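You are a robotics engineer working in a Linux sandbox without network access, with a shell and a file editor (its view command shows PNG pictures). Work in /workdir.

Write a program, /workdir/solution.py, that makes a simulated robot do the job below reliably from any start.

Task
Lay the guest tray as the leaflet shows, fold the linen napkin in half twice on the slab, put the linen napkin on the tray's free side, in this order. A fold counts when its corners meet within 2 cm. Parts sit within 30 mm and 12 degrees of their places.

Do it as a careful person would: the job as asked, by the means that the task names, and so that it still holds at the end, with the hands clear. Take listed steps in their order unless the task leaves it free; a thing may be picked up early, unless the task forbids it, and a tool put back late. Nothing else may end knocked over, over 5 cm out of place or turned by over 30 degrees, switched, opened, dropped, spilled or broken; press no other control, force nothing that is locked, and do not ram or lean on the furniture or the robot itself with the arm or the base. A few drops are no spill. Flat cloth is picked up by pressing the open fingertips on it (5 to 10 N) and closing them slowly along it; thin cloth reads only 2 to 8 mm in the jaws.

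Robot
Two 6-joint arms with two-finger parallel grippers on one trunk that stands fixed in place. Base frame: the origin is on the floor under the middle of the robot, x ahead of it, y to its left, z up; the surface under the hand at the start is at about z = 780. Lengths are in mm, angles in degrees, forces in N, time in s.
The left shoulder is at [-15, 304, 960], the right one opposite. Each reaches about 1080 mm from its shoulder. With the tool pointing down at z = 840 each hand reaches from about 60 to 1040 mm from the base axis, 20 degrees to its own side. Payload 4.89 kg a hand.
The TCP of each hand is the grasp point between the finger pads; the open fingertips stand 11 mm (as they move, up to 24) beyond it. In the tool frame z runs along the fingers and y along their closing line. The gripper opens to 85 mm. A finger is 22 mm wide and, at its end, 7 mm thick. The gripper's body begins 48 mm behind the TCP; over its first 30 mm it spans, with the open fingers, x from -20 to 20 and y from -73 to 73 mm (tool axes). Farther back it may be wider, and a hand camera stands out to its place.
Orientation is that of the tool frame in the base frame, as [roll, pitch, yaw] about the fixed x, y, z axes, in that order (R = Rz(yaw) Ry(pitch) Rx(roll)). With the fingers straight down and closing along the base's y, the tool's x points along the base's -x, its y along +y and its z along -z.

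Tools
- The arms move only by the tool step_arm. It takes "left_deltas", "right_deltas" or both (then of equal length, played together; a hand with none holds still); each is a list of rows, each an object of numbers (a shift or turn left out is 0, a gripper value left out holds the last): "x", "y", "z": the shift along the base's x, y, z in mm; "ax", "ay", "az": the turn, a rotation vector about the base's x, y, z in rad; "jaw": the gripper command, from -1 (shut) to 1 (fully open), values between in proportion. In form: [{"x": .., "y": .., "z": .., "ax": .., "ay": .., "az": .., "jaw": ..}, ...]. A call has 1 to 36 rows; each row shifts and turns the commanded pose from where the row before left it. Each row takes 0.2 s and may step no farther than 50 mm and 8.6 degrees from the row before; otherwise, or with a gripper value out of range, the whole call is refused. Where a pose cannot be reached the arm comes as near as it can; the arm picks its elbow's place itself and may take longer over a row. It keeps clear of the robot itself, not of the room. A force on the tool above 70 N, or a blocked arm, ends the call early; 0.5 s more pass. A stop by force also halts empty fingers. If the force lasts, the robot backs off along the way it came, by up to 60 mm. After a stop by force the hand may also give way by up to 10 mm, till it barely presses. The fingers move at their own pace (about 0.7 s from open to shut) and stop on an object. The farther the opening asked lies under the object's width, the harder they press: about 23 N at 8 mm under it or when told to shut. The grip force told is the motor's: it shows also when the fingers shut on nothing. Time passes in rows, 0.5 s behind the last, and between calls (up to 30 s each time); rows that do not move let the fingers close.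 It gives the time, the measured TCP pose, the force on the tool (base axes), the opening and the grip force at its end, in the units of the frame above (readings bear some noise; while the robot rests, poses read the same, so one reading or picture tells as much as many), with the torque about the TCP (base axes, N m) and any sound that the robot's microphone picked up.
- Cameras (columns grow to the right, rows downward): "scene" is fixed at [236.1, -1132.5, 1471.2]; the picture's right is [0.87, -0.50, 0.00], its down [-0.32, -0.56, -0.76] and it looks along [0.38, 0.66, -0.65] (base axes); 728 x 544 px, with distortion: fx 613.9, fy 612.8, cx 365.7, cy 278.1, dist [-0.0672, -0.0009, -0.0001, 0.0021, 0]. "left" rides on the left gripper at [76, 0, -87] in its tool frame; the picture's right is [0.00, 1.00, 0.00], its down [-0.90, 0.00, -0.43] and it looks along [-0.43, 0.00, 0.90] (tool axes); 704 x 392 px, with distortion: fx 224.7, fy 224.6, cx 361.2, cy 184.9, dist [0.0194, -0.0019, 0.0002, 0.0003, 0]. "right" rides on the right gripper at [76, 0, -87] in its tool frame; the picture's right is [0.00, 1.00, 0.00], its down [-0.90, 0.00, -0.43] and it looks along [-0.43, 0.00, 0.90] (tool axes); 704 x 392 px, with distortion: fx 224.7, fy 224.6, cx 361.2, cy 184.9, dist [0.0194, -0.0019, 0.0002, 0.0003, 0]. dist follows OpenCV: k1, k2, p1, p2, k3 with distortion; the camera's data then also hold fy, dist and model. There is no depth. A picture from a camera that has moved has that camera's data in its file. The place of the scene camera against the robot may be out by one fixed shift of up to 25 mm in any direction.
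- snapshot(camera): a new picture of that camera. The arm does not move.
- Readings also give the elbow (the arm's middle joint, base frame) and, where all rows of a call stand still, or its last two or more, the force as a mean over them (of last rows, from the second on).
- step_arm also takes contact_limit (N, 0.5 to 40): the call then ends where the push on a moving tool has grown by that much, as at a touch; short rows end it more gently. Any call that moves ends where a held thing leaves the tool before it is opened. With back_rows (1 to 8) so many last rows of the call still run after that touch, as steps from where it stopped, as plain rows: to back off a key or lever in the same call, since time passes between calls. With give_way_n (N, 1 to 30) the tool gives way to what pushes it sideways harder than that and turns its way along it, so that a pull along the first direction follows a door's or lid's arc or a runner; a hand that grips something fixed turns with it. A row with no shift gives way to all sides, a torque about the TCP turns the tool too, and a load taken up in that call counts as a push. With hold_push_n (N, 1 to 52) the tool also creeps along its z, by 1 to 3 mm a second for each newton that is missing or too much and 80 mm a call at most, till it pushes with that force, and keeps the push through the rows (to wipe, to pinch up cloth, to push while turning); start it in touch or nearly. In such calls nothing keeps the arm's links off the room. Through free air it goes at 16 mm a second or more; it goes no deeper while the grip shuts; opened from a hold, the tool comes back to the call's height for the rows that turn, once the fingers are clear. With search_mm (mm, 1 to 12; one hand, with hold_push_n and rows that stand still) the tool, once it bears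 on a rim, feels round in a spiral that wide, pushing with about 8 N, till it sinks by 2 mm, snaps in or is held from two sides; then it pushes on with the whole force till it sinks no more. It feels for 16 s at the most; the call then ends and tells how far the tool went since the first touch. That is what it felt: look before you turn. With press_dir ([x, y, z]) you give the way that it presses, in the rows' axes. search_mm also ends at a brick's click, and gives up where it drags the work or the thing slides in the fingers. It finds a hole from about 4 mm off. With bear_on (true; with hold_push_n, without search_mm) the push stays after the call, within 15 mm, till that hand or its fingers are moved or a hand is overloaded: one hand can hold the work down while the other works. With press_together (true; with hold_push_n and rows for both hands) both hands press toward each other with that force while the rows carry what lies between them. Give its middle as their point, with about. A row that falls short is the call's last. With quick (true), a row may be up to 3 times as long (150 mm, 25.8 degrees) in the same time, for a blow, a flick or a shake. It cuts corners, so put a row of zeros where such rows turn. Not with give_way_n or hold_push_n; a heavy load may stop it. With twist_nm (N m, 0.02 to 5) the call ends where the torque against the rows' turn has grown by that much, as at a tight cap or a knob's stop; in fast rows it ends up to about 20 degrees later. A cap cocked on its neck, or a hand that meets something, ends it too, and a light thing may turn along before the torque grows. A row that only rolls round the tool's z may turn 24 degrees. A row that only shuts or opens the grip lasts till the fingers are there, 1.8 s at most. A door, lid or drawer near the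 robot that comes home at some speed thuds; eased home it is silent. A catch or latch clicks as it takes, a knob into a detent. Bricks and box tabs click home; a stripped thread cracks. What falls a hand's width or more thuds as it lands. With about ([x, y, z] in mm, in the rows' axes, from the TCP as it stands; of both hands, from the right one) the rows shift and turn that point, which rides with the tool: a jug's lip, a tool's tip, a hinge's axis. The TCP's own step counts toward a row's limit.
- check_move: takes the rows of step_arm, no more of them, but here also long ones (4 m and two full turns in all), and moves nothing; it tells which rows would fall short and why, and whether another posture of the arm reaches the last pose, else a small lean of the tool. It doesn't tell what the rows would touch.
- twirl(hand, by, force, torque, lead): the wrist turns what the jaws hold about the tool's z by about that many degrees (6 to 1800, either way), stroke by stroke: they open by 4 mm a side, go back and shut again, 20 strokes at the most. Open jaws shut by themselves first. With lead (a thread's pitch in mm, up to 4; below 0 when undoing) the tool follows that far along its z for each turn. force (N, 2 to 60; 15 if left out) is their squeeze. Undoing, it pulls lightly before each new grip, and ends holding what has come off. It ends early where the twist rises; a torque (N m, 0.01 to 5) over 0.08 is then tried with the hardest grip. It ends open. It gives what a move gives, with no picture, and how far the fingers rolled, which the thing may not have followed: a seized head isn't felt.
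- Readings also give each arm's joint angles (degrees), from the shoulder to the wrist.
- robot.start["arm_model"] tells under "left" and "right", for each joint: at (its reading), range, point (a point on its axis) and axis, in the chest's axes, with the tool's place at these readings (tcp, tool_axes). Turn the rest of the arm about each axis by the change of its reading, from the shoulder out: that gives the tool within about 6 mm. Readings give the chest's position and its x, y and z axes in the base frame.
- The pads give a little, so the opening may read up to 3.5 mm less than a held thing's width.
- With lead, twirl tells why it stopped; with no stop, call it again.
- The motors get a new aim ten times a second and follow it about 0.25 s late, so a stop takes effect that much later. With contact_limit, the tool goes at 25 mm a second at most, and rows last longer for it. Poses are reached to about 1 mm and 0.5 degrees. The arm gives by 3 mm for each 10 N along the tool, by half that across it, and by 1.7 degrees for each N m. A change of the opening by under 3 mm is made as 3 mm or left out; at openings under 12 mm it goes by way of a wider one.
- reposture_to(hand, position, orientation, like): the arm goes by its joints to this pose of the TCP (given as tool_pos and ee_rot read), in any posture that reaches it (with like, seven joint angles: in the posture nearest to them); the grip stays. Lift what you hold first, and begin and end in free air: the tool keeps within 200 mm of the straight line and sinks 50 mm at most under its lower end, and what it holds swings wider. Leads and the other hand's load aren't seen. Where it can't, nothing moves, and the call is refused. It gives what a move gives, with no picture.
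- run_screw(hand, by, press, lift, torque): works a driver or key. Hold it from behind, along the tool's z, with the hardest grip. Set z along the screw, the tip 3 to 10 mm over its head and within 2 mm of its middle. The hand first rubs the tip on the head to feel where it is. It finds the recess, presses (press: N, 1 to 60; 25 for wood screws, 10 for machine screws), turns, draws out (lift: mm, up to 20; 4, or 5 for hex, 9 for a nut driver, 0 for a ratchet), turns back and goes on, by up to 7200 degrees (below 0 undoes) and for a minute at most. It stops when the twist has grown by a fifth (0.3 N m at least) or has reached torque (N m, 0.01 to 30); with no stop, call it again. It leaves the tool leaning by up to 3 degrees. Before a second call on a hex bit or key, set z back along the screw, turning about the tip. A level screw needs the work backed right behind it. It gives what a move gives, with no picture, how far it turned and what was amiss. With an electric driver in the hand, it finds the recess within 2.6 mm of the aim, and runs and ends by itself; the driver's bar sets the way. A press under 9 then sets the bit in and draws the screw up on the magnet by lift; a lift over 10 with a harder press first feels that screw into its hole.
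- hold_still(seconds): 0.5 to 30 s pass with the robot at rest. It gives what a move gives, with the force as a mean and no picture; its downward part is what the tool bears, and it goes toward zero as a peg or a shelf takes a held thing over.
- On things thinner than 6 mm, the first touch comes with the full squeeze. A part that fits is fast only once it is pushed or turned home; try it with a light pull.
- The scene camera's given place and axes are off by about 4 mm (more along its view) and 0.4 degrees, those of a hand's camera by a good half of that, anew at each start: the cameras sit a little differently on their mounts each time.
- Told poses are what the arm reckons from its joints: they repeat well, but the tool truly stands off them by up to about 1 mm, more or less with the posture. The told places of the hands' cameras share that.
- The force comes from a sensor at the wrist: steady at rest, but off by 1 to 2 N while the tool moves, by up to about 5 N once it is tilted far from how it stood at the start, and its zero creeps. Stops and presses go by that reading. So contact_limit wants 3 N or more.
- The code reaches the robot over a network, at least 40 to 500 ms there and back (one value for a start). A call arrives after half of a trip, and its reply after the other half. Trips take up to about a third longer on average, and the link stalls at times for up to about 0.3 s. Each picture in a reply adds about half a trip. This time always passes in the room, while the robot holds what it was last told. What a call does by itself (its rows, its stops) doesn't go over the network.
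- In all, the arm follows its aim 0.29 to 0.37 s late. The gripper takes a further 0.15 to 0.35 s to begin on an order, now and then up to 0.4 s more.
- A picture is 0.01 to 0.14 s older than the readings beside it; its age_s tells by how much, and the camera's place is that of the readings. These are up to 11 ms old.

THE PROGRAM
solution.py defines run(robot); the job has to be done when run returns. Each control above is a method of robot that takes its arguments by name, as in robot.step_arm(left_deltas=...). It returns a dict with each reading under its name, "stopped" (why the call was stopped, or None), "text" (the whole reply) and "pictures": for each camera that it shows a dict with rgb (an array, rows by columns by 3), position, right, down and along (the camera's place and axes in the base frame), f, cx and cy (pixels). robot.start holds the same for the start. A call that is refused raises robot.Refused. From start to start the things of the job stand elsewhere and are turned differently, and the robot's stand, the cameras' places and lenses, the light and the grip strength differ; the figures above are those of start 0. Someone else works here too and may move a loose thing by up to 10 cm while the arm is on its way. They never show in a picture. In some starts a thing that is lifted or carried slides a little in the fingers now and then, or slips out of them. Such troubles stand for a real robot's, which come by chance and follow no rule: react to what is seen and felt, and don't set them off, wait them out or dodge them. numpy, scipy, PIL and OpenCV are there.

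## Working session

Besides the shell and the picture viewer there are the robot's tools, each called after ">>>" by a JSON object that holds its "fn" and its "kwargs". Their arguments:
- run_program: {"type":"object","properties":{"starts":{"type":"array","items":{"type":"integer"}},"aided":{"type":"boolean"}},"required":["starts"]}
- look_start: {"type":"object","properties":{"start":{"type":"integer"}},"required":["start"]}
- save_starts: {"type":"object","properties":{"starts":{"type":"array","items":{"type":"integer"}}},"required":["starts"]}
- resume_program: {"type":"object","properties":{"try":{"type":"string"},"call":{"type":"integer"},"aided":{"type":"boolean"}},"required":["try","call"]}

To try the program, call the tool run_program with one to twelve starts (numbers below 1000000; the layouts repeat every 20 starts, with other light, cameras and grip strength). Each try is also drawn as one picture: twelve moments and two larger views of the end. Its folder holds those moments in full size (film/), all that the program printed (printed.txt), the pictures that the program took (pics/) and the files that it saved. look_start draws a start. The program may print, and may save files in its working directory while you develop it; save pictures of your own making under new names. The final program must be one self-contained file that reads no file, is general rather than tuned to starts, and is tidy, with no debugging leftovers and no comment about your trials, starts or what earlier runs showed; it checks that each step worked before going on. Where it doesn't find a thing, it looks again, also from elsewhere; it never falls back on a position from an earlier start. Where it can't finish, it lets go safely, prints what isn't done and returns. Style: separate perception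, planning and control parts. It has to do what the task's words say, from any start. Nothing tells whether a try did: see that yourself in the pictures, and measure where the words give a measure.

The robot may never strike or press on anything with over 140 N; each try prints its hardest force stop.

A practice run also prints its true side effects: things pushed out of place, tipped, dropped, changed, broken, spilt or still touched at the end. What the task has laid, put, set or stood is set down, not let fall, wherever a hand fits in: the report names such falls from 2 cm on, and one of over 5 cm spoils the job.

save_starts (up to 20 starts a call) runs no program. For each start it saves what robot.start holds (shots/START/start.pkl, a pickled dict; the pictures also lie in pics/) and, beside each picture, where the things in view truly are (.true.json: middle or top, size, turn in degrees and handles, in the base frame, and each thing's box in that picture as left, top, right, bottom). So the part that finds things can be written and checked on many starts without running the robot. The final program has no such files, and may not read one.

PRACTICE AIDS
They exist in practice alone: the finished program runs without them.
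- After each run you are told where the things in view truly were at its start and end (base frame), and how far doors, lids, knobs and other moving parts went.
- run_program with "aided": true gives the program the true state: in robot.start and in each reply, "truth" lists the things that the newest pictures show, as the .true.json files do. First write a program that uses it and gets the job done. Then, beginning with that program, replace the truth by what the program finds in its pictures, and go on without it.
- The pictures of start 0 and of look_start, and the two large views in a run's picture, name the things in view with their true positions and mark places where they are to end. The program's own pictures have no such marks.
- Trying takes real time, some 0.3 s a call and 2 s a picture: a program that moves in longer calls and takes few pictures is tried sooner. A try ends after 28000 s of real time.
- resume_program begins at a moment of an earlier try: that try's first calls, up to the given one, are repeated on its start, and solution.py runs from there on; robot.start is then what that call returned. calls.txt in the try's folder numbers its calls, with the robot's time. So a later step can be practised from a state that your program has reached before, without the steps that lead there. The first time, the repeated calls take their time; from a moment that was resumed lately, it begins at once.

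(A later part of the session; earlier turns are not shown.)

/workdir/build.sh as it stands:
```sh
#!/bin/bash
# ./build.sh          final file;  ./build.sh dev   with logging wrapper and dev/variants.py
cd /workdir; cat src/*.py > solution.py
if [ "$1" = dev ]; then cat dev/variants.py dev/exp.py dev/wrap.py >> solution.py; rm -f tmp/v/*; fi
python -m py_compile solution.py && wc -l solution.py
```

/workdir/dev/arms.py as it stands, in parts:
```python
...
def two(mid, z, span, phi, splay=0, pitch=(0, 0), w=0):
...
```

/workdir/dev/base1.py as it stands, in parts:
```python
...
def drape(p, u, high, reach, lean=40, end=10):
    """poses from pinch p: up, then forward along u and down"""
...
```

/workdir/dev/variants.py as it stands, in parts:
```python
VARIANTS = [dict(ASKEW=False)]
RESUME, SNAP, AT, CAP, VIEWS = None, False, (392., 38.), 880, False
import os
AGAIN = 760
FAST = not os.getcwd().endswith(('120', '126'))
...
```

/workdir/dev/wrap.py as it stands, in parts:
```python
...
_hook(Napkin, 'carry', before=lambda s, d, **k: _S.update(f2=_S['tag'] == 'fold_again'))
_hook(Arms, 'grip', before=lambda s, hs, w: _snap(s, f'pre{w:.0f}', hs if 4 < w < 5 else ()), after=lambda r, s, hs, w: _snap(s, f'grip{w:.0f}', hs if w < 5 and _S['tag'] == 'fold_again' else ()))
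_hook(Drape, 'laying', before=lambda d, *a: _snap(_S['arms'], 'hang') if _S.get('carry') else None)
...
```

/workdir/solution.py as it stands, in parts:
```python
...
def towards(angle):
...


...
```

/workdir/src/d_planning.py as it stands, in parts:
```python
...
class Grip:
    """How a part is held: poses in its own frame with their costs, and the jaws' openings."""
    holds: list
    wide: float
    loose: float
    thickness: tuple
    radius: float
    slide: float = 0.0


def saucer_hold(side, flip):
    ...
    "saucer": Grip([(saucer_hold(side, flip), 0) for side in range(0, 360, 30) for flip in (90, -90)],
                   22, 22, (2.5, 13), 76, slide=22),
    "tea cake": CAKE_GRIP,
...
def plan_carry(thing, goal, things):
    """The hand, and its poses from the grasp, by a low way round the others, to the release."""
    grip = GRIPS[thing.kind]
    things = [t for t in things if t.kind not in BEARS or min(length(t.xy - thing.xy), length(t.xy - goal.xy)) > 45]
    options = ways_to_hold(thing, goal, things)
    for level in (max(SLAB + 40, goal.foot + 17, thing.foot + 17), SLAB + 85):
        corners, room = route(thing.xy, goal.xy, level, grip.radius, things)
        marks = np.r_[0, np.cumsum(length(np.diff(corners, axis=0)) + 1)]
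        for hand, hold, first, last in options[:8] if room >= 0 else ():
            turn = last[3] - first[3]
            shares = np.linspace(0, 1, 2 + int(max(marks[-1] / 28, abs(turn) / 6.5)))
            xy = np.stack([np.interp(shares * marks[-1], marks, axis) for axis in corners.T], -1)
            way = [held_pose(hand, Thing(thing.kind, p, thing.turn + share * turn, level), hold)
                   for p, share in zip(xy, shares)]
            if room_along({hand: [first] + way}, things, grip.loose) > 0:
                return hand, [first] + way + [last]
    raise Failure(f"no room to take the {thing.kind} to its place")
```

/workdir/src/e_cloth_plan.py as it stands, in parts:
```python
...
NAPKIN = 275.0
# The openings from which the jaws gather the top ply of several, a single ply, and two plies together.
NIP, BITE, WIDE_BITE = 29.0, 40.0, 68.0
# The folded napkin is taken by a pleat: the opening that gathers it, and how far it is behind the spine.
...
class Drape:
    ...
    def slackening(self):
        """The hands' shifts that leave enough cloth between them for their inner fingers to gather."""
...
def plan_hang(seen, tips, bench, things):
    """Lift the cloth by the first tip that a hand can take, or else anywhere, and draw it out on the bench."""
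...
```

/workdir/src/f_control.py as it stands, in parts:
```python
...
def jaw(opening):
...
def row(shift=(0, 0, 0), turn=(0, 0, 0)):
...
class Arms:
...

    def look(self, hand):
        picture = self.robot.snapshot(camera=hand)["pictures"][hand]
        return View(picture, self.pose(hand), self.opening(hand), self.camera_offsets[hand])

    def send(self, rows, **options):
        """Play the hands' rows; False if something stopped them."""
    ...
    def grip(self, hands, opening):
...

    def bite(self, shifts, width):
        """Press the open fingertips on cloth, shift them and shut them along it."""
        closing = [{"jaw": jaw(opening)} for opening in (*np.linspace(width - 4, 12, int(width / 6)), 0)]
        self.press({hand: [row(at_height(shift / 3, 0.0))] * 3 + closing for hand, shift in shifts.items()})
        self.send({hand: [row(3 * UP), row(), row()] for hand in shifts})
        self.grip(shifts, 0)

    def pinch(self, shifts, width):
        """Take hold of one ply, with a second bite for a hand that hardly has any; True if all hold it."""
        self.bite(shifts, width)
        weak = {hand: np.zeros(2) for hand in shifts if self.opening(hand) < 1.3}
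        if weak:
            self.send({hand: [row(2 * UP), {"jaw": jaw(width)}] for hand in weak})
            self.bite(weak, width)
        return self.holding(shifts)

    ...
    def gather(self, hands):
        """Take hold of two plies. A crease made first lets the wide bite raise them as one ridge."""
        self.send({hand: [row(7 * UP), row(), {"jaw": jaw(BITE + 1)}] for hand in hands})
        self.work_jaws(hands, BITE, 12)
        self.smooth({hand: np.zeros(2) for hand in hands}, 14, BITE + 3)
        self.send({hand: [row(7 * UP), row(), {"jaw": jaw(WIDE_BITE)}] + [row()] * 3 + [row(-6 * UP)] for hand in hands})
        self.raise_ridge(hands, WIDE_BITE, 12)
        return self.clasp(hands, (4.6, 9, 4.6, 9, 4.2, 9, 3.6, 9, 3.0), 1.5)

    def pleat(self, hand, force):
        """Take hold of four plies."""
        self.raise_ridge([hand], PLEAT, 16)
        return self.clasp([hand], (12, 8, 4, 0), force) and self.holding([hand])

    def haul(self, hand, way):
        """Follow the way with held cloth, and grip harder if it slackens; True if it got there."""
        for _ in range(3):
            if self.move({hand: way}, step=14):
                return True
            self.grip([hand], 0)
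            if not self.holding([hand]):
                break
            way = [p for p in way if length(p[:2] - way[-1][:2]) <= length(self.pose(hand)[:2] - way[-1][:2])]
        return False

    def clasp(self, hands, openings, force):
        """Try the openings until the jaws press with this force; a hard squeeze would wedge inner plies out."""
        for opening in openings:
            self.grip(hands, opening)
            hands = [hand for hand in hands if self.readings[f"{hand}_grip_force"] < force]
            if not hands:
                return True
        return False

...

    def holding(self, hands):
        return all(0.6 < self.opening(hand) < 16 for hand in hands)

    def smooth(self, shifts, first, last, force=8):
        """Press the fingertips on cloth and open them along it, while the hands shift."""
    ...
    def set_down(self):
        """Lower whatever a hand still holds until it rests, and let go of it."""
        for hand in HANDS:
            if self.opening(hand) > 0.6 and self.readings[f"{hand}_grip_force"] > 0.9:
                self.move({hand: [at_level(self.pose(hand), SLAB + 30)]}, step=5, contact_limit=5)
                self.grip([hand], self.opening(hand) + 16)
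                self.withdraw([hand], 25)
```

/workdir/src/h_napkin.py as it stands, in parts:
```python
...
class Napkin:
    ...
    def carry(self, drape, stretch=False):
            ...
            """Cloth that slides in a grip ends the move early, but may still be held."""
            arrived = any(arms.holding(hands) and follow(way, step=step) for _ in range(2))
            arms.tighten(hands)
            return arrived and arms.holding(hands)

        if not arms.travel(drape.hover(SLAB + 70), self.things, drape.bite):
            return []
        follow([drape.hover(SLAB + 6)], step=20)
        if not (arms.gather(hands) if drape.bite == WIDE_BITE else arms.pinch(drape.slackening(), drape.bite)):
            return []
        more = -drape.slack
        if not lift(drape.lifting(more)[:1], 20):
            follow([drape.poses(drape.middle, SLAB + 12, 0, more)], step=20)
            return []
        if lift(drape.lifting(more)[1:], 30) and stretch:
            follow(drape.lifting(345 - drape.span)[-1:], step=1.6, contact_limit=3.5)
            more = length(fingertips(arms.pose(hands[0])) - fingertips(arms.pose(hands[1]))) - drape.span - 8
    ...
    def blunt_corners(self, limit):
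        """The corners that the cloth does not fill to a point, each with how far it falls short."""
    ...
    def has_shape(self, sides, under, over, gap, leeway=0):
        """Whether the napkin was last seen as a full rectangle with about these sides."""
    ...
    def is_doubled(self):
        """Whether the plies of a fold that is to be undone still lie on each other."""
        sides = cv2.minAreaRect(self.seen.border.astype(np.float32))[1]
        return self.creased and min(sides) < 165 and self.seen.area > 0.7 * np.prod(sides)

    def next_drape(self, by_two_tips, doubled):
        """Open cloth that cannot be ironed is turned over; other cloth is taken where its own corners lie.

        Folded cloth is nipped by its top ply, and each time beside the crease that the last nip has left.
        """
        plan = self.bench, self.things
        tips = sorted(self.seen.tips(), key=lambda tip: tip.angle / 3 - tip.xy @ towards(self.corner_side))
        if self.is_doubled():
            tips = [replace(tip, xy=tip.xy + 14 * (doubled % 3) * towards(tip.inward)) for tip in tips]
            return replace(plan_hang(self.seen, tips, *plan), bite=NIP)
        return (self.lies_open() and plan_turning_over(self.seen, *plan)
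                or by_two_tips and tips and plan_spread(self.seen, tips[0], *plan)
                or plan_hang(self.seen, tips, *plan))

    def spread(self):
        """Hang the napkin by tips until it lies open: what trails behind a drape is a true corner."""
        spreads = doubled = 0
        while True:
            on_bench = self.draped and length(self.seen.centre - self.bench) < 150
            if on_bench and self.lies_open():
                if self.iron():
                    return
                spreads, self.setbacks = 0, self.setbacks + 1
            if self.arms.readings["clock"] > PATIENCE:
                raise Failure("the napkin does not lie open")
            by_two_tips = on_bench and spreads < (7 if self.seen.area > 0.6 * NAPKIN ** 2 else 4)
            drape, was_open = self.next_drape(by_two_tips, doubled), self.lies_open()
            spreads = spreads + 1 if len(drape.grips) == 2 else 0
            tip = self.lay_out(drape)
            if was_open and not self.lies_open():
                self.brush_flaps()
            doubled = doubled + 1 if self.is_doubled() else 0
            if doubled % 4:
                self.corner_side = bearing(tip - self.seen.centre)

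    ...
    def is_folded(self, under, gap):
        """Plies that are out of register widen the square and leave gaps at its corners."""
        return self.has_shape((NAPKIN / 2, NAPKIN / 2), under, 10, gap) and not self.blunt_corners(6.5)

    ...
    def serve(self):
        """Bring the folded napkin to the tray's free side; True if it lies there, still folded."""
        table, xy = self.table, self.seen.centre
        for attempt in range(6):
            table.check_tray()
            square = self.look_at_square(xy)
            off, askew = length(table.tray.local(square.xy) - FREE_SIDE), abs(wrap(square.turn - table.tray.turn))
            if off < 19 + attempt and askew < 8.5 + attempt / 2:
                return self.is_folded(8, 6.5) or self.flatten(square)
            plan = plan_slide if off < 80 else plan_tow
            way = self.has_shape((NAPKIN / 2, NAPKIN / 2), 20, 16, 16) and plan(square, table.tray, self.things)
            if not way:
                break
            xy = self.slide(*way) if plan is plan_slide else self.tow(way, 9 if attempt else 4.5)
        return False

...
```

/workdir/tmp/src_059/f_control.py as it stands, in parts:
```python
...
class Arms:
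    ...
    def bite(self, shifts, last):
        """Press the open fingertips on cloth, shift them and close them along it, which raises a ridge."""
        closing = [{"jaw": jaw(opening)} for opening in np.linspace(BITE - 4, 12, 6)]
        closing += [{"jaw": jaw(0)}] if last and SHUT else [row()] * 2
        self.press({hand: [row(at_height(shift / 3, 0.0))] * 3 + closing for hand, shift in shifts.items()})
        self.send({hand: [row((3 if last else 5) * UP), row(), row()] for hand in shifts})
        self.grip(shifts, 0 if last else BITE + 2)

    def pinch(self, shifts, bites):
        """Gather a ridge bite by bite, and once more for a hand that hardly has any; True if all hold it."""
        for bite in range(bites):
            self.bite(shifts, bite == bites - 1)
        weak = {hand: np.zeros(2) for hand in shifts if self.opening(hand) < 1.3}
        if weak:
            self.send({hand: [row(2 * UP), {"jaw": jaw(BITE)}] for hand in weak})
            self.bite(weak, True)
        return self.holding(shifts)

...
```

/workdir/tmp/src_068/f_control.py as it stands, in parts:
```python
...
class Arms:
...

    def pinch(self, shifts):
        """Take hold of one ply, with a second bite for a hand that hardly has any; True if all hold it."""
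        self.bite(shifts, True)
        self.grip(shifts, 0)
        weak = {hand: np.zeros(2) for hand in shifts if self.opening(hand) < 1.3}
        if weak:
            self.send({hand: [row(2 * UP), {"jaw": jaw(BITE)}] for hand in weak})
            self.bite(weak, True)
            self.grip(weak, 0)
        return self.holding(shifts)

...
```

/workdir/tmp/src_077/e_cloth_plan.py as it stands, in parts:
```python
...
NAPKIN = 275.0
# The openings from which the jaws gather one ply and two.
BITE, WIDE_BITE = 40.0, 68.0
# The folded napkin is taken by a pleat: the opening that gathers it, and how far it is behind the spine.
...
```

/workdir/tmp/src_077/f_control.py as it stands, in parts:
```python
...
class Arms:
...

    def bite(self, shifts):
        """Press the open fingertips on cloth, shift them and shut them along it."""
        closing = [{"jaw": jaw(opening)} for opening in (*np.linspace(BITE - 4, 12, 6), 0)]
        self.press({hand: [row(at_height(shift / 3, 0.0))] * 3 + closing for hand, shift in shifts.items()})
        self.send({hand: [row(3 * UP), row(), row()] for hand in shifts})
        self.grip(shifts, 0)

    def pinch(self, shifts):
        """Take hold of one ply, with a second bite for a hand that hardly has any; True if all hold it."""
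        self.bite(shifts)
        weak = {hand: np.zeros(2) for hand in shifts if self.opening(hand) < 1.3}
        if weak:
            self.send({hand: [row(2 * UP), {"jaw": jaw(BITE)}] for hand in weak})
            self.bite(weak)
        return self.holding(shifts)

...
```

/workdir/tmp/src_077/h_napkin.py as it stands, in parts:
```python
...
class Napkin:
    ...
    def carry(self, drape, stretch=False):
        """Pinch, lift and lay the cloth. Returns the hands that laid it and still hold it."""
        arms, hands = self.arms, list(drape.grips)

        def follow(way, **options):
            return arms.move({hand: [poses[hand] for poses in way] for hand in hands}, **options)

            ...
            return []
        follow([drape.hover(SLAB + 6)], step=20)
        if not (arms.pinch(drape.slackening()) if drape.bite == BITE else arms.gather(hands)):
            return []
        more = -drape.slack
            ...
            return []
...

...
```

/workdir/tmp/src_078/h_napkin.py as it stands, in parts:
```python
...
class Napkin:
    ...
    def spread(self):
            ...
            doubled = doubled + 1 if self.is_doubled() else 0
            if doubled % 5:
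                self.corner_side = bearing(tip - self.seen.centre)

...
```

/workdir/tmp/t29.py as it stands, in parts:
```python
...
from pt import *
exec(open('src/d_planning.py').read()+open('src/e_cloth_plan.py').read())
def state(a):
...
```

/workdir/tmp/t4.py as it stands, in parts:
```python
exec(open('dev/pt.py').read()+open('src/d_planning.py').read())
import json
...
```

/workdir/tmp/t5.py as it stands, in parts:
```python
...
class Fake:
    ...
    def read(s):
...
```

>>> {"fn": "run_program", "kwargs": {"starts": [132,133,134,136,138], "aided": true}}

```text
start 132: the program ran to its end; ended at 81 s after 46 calls; force stops 0; side effects: none; picture: runs/080_start132/film.png
truly, at the start (base frame, mm): guest tray middle [553.0, -246.0, 792.0], turned -88.0 degrees; teacup middle [728.0, -561.0, 811.0], turned -149.0 degrees; teacup middle [620.0, 65.0, 811.0], turned -4.0 degrees; creamer middle [762.0, -368.0, 813.0], turned -80.0 degrees; tea saucer middle [441.0, 88.0, 791.0], turned -82.0 degrees; wrapped tea cake middle [759.0, -275.0, 791.0], turned -71.0 degrees; wrapped rice cake middle [752.0, -194.0, 791.0], turned -103.0 degrees; linen napkin middle [473.0, -698.0, 797.0], its own corners [[512.0, -692.0, 782.0], [492.0, -789.0, 789.0], [532.0, -675.0, 789.0], [481.0, -579.0, 781.0]], 25% lying open; slab top [870.0, -150.0, 780.0], turned -90.0 degrees; tray's free side top [502.0, -163.0, 782.0], turned -88.0 degrees; tower post middle [630.0, -890.0, 894.0], turned -90.0 degrees; tower post middle [630.0, -945.0, 894.0], turned -90.0 degrees; filter stone middle [520.0, -920.0, 799.0], turned -90.0 degrees; tank lid middle [435.0, -965.0, 796.0], turned -90.0 degrees
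truly, at the end (base frame, mm): guest tray middle [553.0, -246.0, 792.0], turned -88.0 degrees; teacup middle [728.0, -561.0, 811.0], turned -149.0 degrees; teacup middle [620.0, 65.0, 811.0], turned -4.0 degrees; creamer middle [762.0, -368.0, 813.0], turned -80.0 degrees; tea saucer middle [441.0, 88.0, 791.0], turned -82.0 degrees; wrapped tea cake middle [759.0, -275.0, 791.0], turned -71.0 degrees; wrapped rice cake middle [752.0, -194.0, 791.0], turned -103.0 degrees; linen napkin middle [478.0, -701.0, 792.0], its own corners [[529.0, -714.0, 781.0], [486.0, -801.0, 793.0], [508.0, -672.0, 783.0], [486.0, -565.0, 785.0]], 24% lying open; slab top [870.0, -150.0, 780.0], turned -90.0 degrees; tray's free side top [502.0, -163.0, 782.0], turned -88.0 degrees; large cup middle [689.0, 558.0, 814.0], turned 58.0 degrees
7:7.7/5>7.7/6|7.3>7.3 6.4:7.3/7>7.3/7|6.3>6.3 6:7.3/4>7.3/4|6.6>6.6 5.6:4.9/3>4.9/4|5.6>5.6 5.2:4.5/2>4.5/2|3.8>3.8 4.8:3.8/1>3.8/1|5.2>5.2 4.4:3.5/1>3.5/2|5.2>5.2 4:3.5/2>3.5/2|3.1>3.1 5.6:4.9/1>4.9/1|5.6>5.6 5.6:4.9/0>4.9/1|6.3>6.3 5.6:3.8/2>3.8/2|4.9>4.9 4.6:3.1/2>3.1/2|5.6>5.6

start 133: the program ran to its end; ended at 74 s after 46 calls; force stops 0; side effects: none; picture: runs/080_start133/film.png
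truly, at the start (base frame, mm): guest tray middle [423.0, -254.0, 792.0], turned -91.0 degrees; teacup middle [682.0, -530.0, 811.0], turned 30.0 degrees; teacup middle [584.0, 78.0, 811.0], turned -141.0 degrees; creamer middle [673.0, -397.0, 813.0], turned -97.0 degrees; tea saucer middle [376.0, 71.0, 791.0], turned -99.0 degrees; wrapped tea cake middle [650.0, -278.0, 791.0], turned -77.0 degrees; wrapped rice cake middle [647.0, -212.0, 791.0], turned -85.0 degrees; linen napkin middle [398.0, -676.0, 796.0], its own corners [[424.0, -671.0, 789.0], [412.0, -775.0, 790.0], [445.0, -647.0, 807.0], [420.0, -561.0, 781.0]], 26% lying open; slab top [770.0, -150.0, 780.0], turned -90.0 degrees; tray's free side top [377.0, -168.0, 782.0], turned -91.0 degrees; leaflet middle [853.0, -183.0, 913.0], turned -89.0 degrees
truly, at the end (base frame, mm): guest tray middle [423.0, -254.0, 792.0], turned -91.0 degrees; teacup middle [682.0, -530.0, 811.0], turned 30.0 degrees; teacup middle [584.0, 78.0, 811.0], turned -141.0 degrees; creamer middle [673.0, -397.0, 813.0], turned -97.0 degrees; tea saucer middle [376.0, 71.0, 791.0], turned -99.0 degrees; wrapped tea cake middle [650.0, -278.0, 791.0], turned -77.0 degrees; wrapped rice cake middle [647.0, -212.0, 791.0], turned -85.0 degrees; linen napkin middle [396.0, -677.0, 795.0], its own corners [[413.0, -676.0, 785.0], [401.0, -780.0, 789.0], [431.0, -651.0, 784.0], [422.0, -556.0, 781.0]], 24% lying open; slab top [770.0, -150.0, 780.0], turned -90.0 degrees; tray's free side top [377.0, -168.0, 782.0], turned -91.0 degrees; large cup middle [589.0, 558.0, 814.0], turned 58.0 degrees; tower post middle [530.0, -890.0, 894.0], turned -90.0 degrees
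7:3.9/9>5.9/0|6.2>6.2 6.4:5.1/2>5.1/2|6.6>6.6 6:5.1/1>5.1/2|5.1>5.1 5.6:5.1/2>5.1/2|6.2>6.2 5.2:4.7/4>4.7/4|5.5>5.5 4.8:5.1/3>5.1/3|4.7>4.7 4.4:4.3/9>4.3/8|5.1>5.1 4:4.3/7>4.3/7|3.1>3.1 5.6:4.3/6>4.3/6|5.5>5.5 5.6:4.3/6>4.3/6|5.9>5.9 5.6:4.3/4>4.3/4|5.9>5.9 4.6:4.3/7>4.3/8|4.3>4.3

start 134: the program ran to its end; ended at 83 s after 46 calls; force stops 0; side effects: none; picture: runs/080_start134/film.png
truly, at the start (base frame, mm): guest tray middle [442.0, -304.0, 792.0], turned -95.0 degrees; teacup middle [629.0, -612.0, 811.0], turned -171.0 degrees; teacup middle [569.0, 33.0, 811.0], turned 89.0 degrees; creamer middle [676.0, -427.0, 813.0], turned -93.0 degrees; tea saucer middle [393.0, 28.0, 791.0], turned -168.0 degrees; wrapped tea cake middle [669.0, -317.0, 791.0], turned -74.0 degrees; wrapped rice cake middle [651.0, -230.0, 791.0], turned -105.0 degrees; linen napkin middle [400.0, -723.0, 796.0], its own corners [[408.0, -714.0, 780.0], [394.0, -804.0, 781.0], [443.0, -699.0, 817.0], [447.0, -589.0, 781.0]], 25% lying open; slab top [770.0, -200.0, 780.0], turned -90.0 degrees; tray's free side top [401.0, -215.0, 782.0], turned -95.0 degrees
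truly, at the end (base frame, mm): guest tray middle [442.0, -304.0, 792.0], turned -95.0 degrees; teacup middle [629.0, -612.0, 811.0], turned -171.0 degrees; teacup middle [569.0, 33.0, 811.0], turned 89.0 degrees; creamer middle [676.0, -427.0, 813.0], turned -93.0 degrees; tea saucer middle [393.0, 28.0, 791.0], turned -168.0 degrees; wrapped tea cake middle [669.0, -317.0, 791.0], turned -74.0 degrees; wrapped rice cake middle [651.0, -230.0, 791.0], turned -105.0 degrees; linen napkin middle [400.0, -721.0, 792.0], its own corners [[412.0, -716.0, 780.0], [392.0, -807.0, 781.0], [430.0, -694.0, 783.0], [446.0, -592.0, 781.0]], 23% lying open; tray's free side top [401.0, -215.0, 782.0], turned -95.0 degrees; large cup middle [589.0, 508.0, 814.0], turned 58.0 degrees
7:7.5/10>7.5/10|7.5>7.5 6.4:6.8/2>6.8/2|7.2>7.2 6:6.4/6>6.4/6|6.4>6.4 5.6:4.0/7>4.0/6|5.6>5.6 5.2:4.8/3>4.8/3|5.6>5.6 4.8:4.8/3>4.8/4|3.6>3.6 4.4:3.6/10>3.6/10|3.6>3.6 4:3.6/13>3.6/13|4.0>4.0 5.6:4.8/4>4.8/4|6.4>6.4 5.6:4.8/4>4.8/4|4.8>4.8 5.6:4.4/7>4.4/7|5.6>5.6 4.6:4.8/4>4.8/4|5.2>5.2

start 136: the program ran to its end; ended at 87 s after 46 calls; force stops 0; side effects: none; picture: runs/080_start136/film.png
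truly, at the start (base frame, mm): guest tray middle [579.0, -305.0, 792.0], turned -91.0 degrees; teacup middle [774.0, -620.0, 811.0], turned -161.0 degrees; teacup middle [734.0, -8.0, 811.0], turned -90.0 degrees; creamer middle [784.0, -423.0, 813.0], turned -85.0 degrees; tea saucer middle [514.0, 51.0, 791.0], turned -159.0 degrees; wrapped tea cake middle [771.0, -321.0, 791.0], turned -89.0 degrees; wrapped rice cake middle [789.0, -246.0, 791.0], turned -109.0 degrees; linen napkin middle [582.0, -690.0, 795.0], its own corners [[603.0, -702.0, 781.0], [565.0, -776.0, 781.0], [703.0, -705.0, 781.0], [608.0, -558.0, 781.0]], 30% lying open; slab top [920.0, -200.0, 780.0], turned -90.0 degrees; tray's free side top [532.0, -219.0, 782.0], turned -91.0 degrees
truly, at the end (base frame, mm): guest tray middle [579.0, -305.0, 792.0], turned -91.0 degrees; teacup middle [774.0, -620.0, 811.0], turned -161.0 degrees; teacup middle [734.0, -8.0, 811.0], turned -90.0 degrees; creamer middle [784.0, -423.0, 813.0], turned -85.0 degrees; tea saucer middle [514.0, 51.0, 791.0], turned -159.0 degrees; wrapped tea cake middle [771.0, -321.0, 791.0], turned -89.0 degrees; wrapped rice cake middle [789.0, -246.0, 791.0], turned -109.0 degrees; linen napkin middle [583.0, -691.0, 790.0], its own corners [[602.0, -725.0, 781.0], [558.0, -777.0, 781.0], [687.0, -714.0, 781.0], [603.0, -554.0, 781.0]], 30% lying open; slab top [920.0, -200.0, 780.0], turned -90.0 degrees; tray's free side top [532.0, -219.0, 782.0], turned -91.0 degrees; large cup middle [739.0, 508.0, 814.0], turned 58.0 degrees
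7:6.1/4>6.1/4|7.6>7.6 6.4:5.2/5>5.2/5|5.7>5.7 6:5.7/4>5.7/4|6.7>6.7 5.6:5.7/2>5.7/2|5.7>5.7 5.2:4.4/5>4.4/4|4.8>4.8 4.8:4.0/5>4.0/5|4.4>4.4 4.4:3.6/8>3.6/8|4.8>4.8 4:4.0/6>4.0/6|4.4>4.4 5.6:4.8/4>4.8/4|6.1>6.1 5.6:4.4/5>4.4/4|6.1>6.1 5.6:4.4/4>4.4/5|6.3>6.3 4.6:4.0/5>4.0/5|4.4>4.4

start 138: the program ran to its end; ended at 71 s after 46 calls; force stops 0; side effects: none; picture: runs/080_start138/film.png
truly, at the start (base frame, mm): guest tray middle [550.0, -410.0, 792.0], turned -90.0 degrees; teacup middle [736.0, -693.0, 811.0], turned 4.0 degrees; teacup middle [691.0, -98.0, 811.0], turned 88.0 degrees; creamer middle [781.0, -527.0, 813.0], turned -98.0 degrees; tea saucer middle [512.0, -33.0, 791.0], turned 64.0 degrees; wrapped tea cake middle [742.0, -445.0, 791.0], turned -99.0 degrees; wrapped rice cake middle [751.0, -350.0, 791.0], turned -87.0 degrees; linen napkin middle [466.0, -808.0, 797.0], its own corners [[482.0, -802.0, 781.0], [461.0, -896.0, 807.0], [535.0, -883.0, 802.0], [496.0, -676.0, 781.0]], 31% lying open; slab top [870.0, -300.0, 780.0], turned -90.0 degrees; tray's free side top [502.0, -325.0, 782.0], turned -90.0 degrees
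truly, at the end (base frame, mm): guest tray middle [550.0, -410.0, 792.0], turned -90.0 degrees; teacup middle [736.0, -693.0, 811.0], turned 4.0 degrees; teacup middle [691.0, -98.0, 811.0], turned 88.0 degrees; creamer middle [781.0, -527.0, 813.0], turned -98.0 degrees; tea saucer middle [512.0, -33.0, 791.0], turned 64.0 degrees; wrapped tea cake middle [742.0, -445.0, 791.0], turned -99.0 degrees; wrapped rice cake middle [751.0, -350.0, 791.0], turned -87.0 degrees; linen napkin middle [464.0, -808.0, 792.0], its own corners [[490.0, -816.0, 781.0], [454.0, -906.0, 806.0], [542.0, -877.0, 794.0], [477.0, -663.0, 781.0]], 33% lying open; slab top [870.0, -300.0, 780.0], turned -90.0 degrees; tray's free side top [502.0, -325.0, 782.0], turned -90.0 degrees; large cup middle [689.0, 408.0, 814.0], turned 58.0 degrees
7:4.3/1>4.3/2|6.8>6.8 6.4:5.6/1>5.6/1|5.9>5.9 6:4.9/2>4.9/2|5.2>5.2 5.6:4.0/4>4.0/4|5.2>5.2 5.2:3.6/9>3.6/10|4.0>4.0 4.8:3.6/7>3.6/6|4.0>4.0 4.4:3.6/8>3.6/8|4.0>4.0 4:3.2/11>3.2/12|4.9>4.9 5.6:3.6/7>3.6/7|5.2>5.2 5.6:4.0/5>4.0/5|5.2>5.2 5.6:3.6/6>3.6/6|6.5>6.5 4.6:3.6/7>3.6/8|5.2>5.2
```

```bash
cd /workdir && : > dev/exp.py && cp -r src tmp/src_079 && python - <<'E'
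import re
def sub(f,a,b):
    s=open(f).read(); assert s.count(a)==1,(f,a,s.count(a)); open(f,'w').write(s.replace(a,b))
f='src/f_control.py'
sub(f,'''    def look(self, hand):''','''    def squeeze(self, hand):
        return self.readings[f"{hand}_grip_force"]

    def look(self, hand):''')
sub(f,'def bite(self, shifts, width):','def bite(self, shifts):')
sub(f,'np.linspace(width - 4, 12, int(width / 6))','np.linspace(BITE - 4, 12, 6)')
sub(f,'def pinch(self, shifts, width):','def pinch(self, shifts):')
sub(f,'self.bite(shifts, width)','self.bite(shifts)')
sub(f,'{"jaw": jaw(width)}','{"jaw": jaw(BITE)}')
sub(f,'self.bite(weak, width)','self.bite(weak)')
sub(f,'self.smooth({hand: np.zeros(2) for hand in hands}, 14, BITE + 3)','self.smooth({hand: np.zeros(2) for hand in hands}, 14, BITE + 6)')
sub(f,'return self.clasp(hands, (4.6, 9, 4.6, 9, 4.2, 9, 3.6, 9, 3.0), 1.5)','return self.clasp(hands, (6.0, 5.7, 5.4, 5.0, 4.5, 3.5), 1.5, 5.25)')
sub(f,'''        return self.clasp([hand], (12, 8, 4, 0), force) and self.holding([hand])''','''        self.grip([hand], 12)
        return self.clasp([hand], (8.4, 7.6, 6.5, 5, 0), force, 16) and self.holding([hand])''')
sub(f,'''            self.grip([hand], 0)
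            if not self.holding''','''            self.tighten([hand])
            if not self.holding''')
s=open(f).read()
a=s.index('    def clasp('); b=s.index('    def holding(')
s=s[:a]+'''    def clasp(self, hands, openings, force, thickness):
        """Try ever narrower openings until the jaws just press the plies; a hard squeeze wedges inner ones out."""
        for opening in openings:
            if opening < openings[0]:
                self.grip(hands, max(opening + 3.7, 8))
            self.grip(hands, opening)
            self.send({hand: [row()] for hand in hands})
            hands = [hand for hand in hands if self.squeeze(hand) < force or self.opening(hand) > thickness]
            if not hands:
                break
        return all(self.squeeze(hand) >= force for hand in hands)

    def tighten(self, hands):
        """Close slack jaws bit by bit, until they press again or are shut."""
        for _, hand in product(range(4), hands):
            if self.squeeze(hand) < 0.6 and self.holding([hand]):
                self.grip([hand], self.opening(hand) - 3.2)

'''+s[b:]
s=s.replace('self.readings[f"{hand}_grip_force"] > 0.9','self.squeeze(hand) > 0.9')
open(f,'w').write(s)
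f='src/e_cloth_plan.py'
sub(f,'''# The openings from which the jaws gather the top ply of several, a single ply, and two plies together.
NIP, BITE, WIDE_BITE = 29.0, 40.0, 68.0''','''# The openings from which the jaws gather one ply and two.
BITE, WIDE_BITE = 40.0, 68.0''')
f='src/h_napkin.py'
sub(f,'arms.pinch(drape.slackening(), drape.bite)','arms.pinch(drape.slackening())')
sub(f,'''        return self.creased and min(sides) < 165 and self.seen.area > 0.7 * np.prod(sides)''','''        return self.creased and min(sides) < 165 and self.seen.area > max(0.7 * np.prod(sides), 0.4 * NAPKIN ** 2)''')
sub(f,'''        Folded cloth is nipped by its top ply, and each time beside the crease that the last nip has left.''','''        Doubled cloth is first hung from one hand, the second time from beside the crease of the first.''')
sub(f,'''        if self.is_doubled():
            tips = [replace(tip, xy=tip.xy + 14 * (doubled % 3) * towards(tip.inward)) for tip in tips]
            return replace(plan_hang(self.seen, tips, *plan), bite=NIP)
''','''        if self.is_doubled() and doubled % 5 < 3:
            shift = 14 * (doubled % 5 == 2)
            return plan_hang(self.seen, [replace(tip, xy=tip.xy + shift * towards(tip.inward)) for tip in tips], *plan)
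''')
sub(f,'if doubled % 4:','if doubled % 5:')
sub(f,'''        return self.has_shape((NAPKIN / 2, NAPKIN / 2), under, 10, gap) and not self.blunt_corners(6.5)''','''        return (self.has_shape((NAPKIN / 2, NAPKIN / 2), under, 10, gap + self.leeway / 2)
                and not self.blunt_corners(6.5 + self.leeway / 2))''')
sub(f,'9 if attempt else 4.5','4 if attempt else 1.5')
f='src/d_planning.py'
sub(f,'''    slide: float = 0.0
''','''    slide: float = 0.0
    sag: float = 0.0
''')
sub(f,'22, 22, (2.5, 13), 76, slide=22)','22, 22, (2.5, 13), 76, slide=22, sag=13)')
sub(f,'thing.turn + share * turn, level), hold)','thing.turn + share * turn, level + grip.sag), hold)')
sub(f,'''"""How a part is held: poses in its own frame with their costs, and the jaws' openings."""''','''"""How a part is held: poses in its own frame with their costs, the jaws' openings, and how far it may sag."""''')
E
sed -i 's/(392., 38.), 880/(392., 38.), 340/; s/^AGAIN = 760/AGAIN = 0/; s/^FAST = .*/FAST = True/' dev/variants.py && ./build.sh dev && python -m pyflakes solution.py | head; python tmp/t35.py 2>&1 | tail -5 | cut -c1-200; grep -n "NIP" solution.py
```

```text
1826 solution.py
  File "<string>", line 660, in look_at_square
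  File "/workdir/tmp/t35.py", line 12, in look
    n,s=next(it); N.seen=s[2]; print(' look',n,round(rb.t),round(N.seen.area/275**2,2),round(N.corner_side)); return N.seen
                                                                 ^^^^^^^^^^^
AttributeError: 'NoneType' object has no attribute 'area'
python3.13: No module named pyflakes
```

```bash
cd /workdir && python - <<'E'
f='src/f_control.py'; s=open(f).read()
a='''        for opening in openings:
            if opening < openings[0]:
                self.grip(hands, max(opening + 3.7, 8))
'''
b='''        for tried, opening in zip((None, *openings), openings):
            if tried:
                self.grip(hands, tried + 3.4)
'''
assert a in s; open(f,'w').write(s.replace(a,b))
E
sed -i "s/hs if 4 < w < 5 else ()/()/; s/f'grip{w:.0f}', hs if w < 5 and _S\['tag'\] == 'fold_again' else ()/f'grip{w:.0f}', ()/" dev/wrap.py && ./build.sh dev
```

```text
1826 solution.py
```

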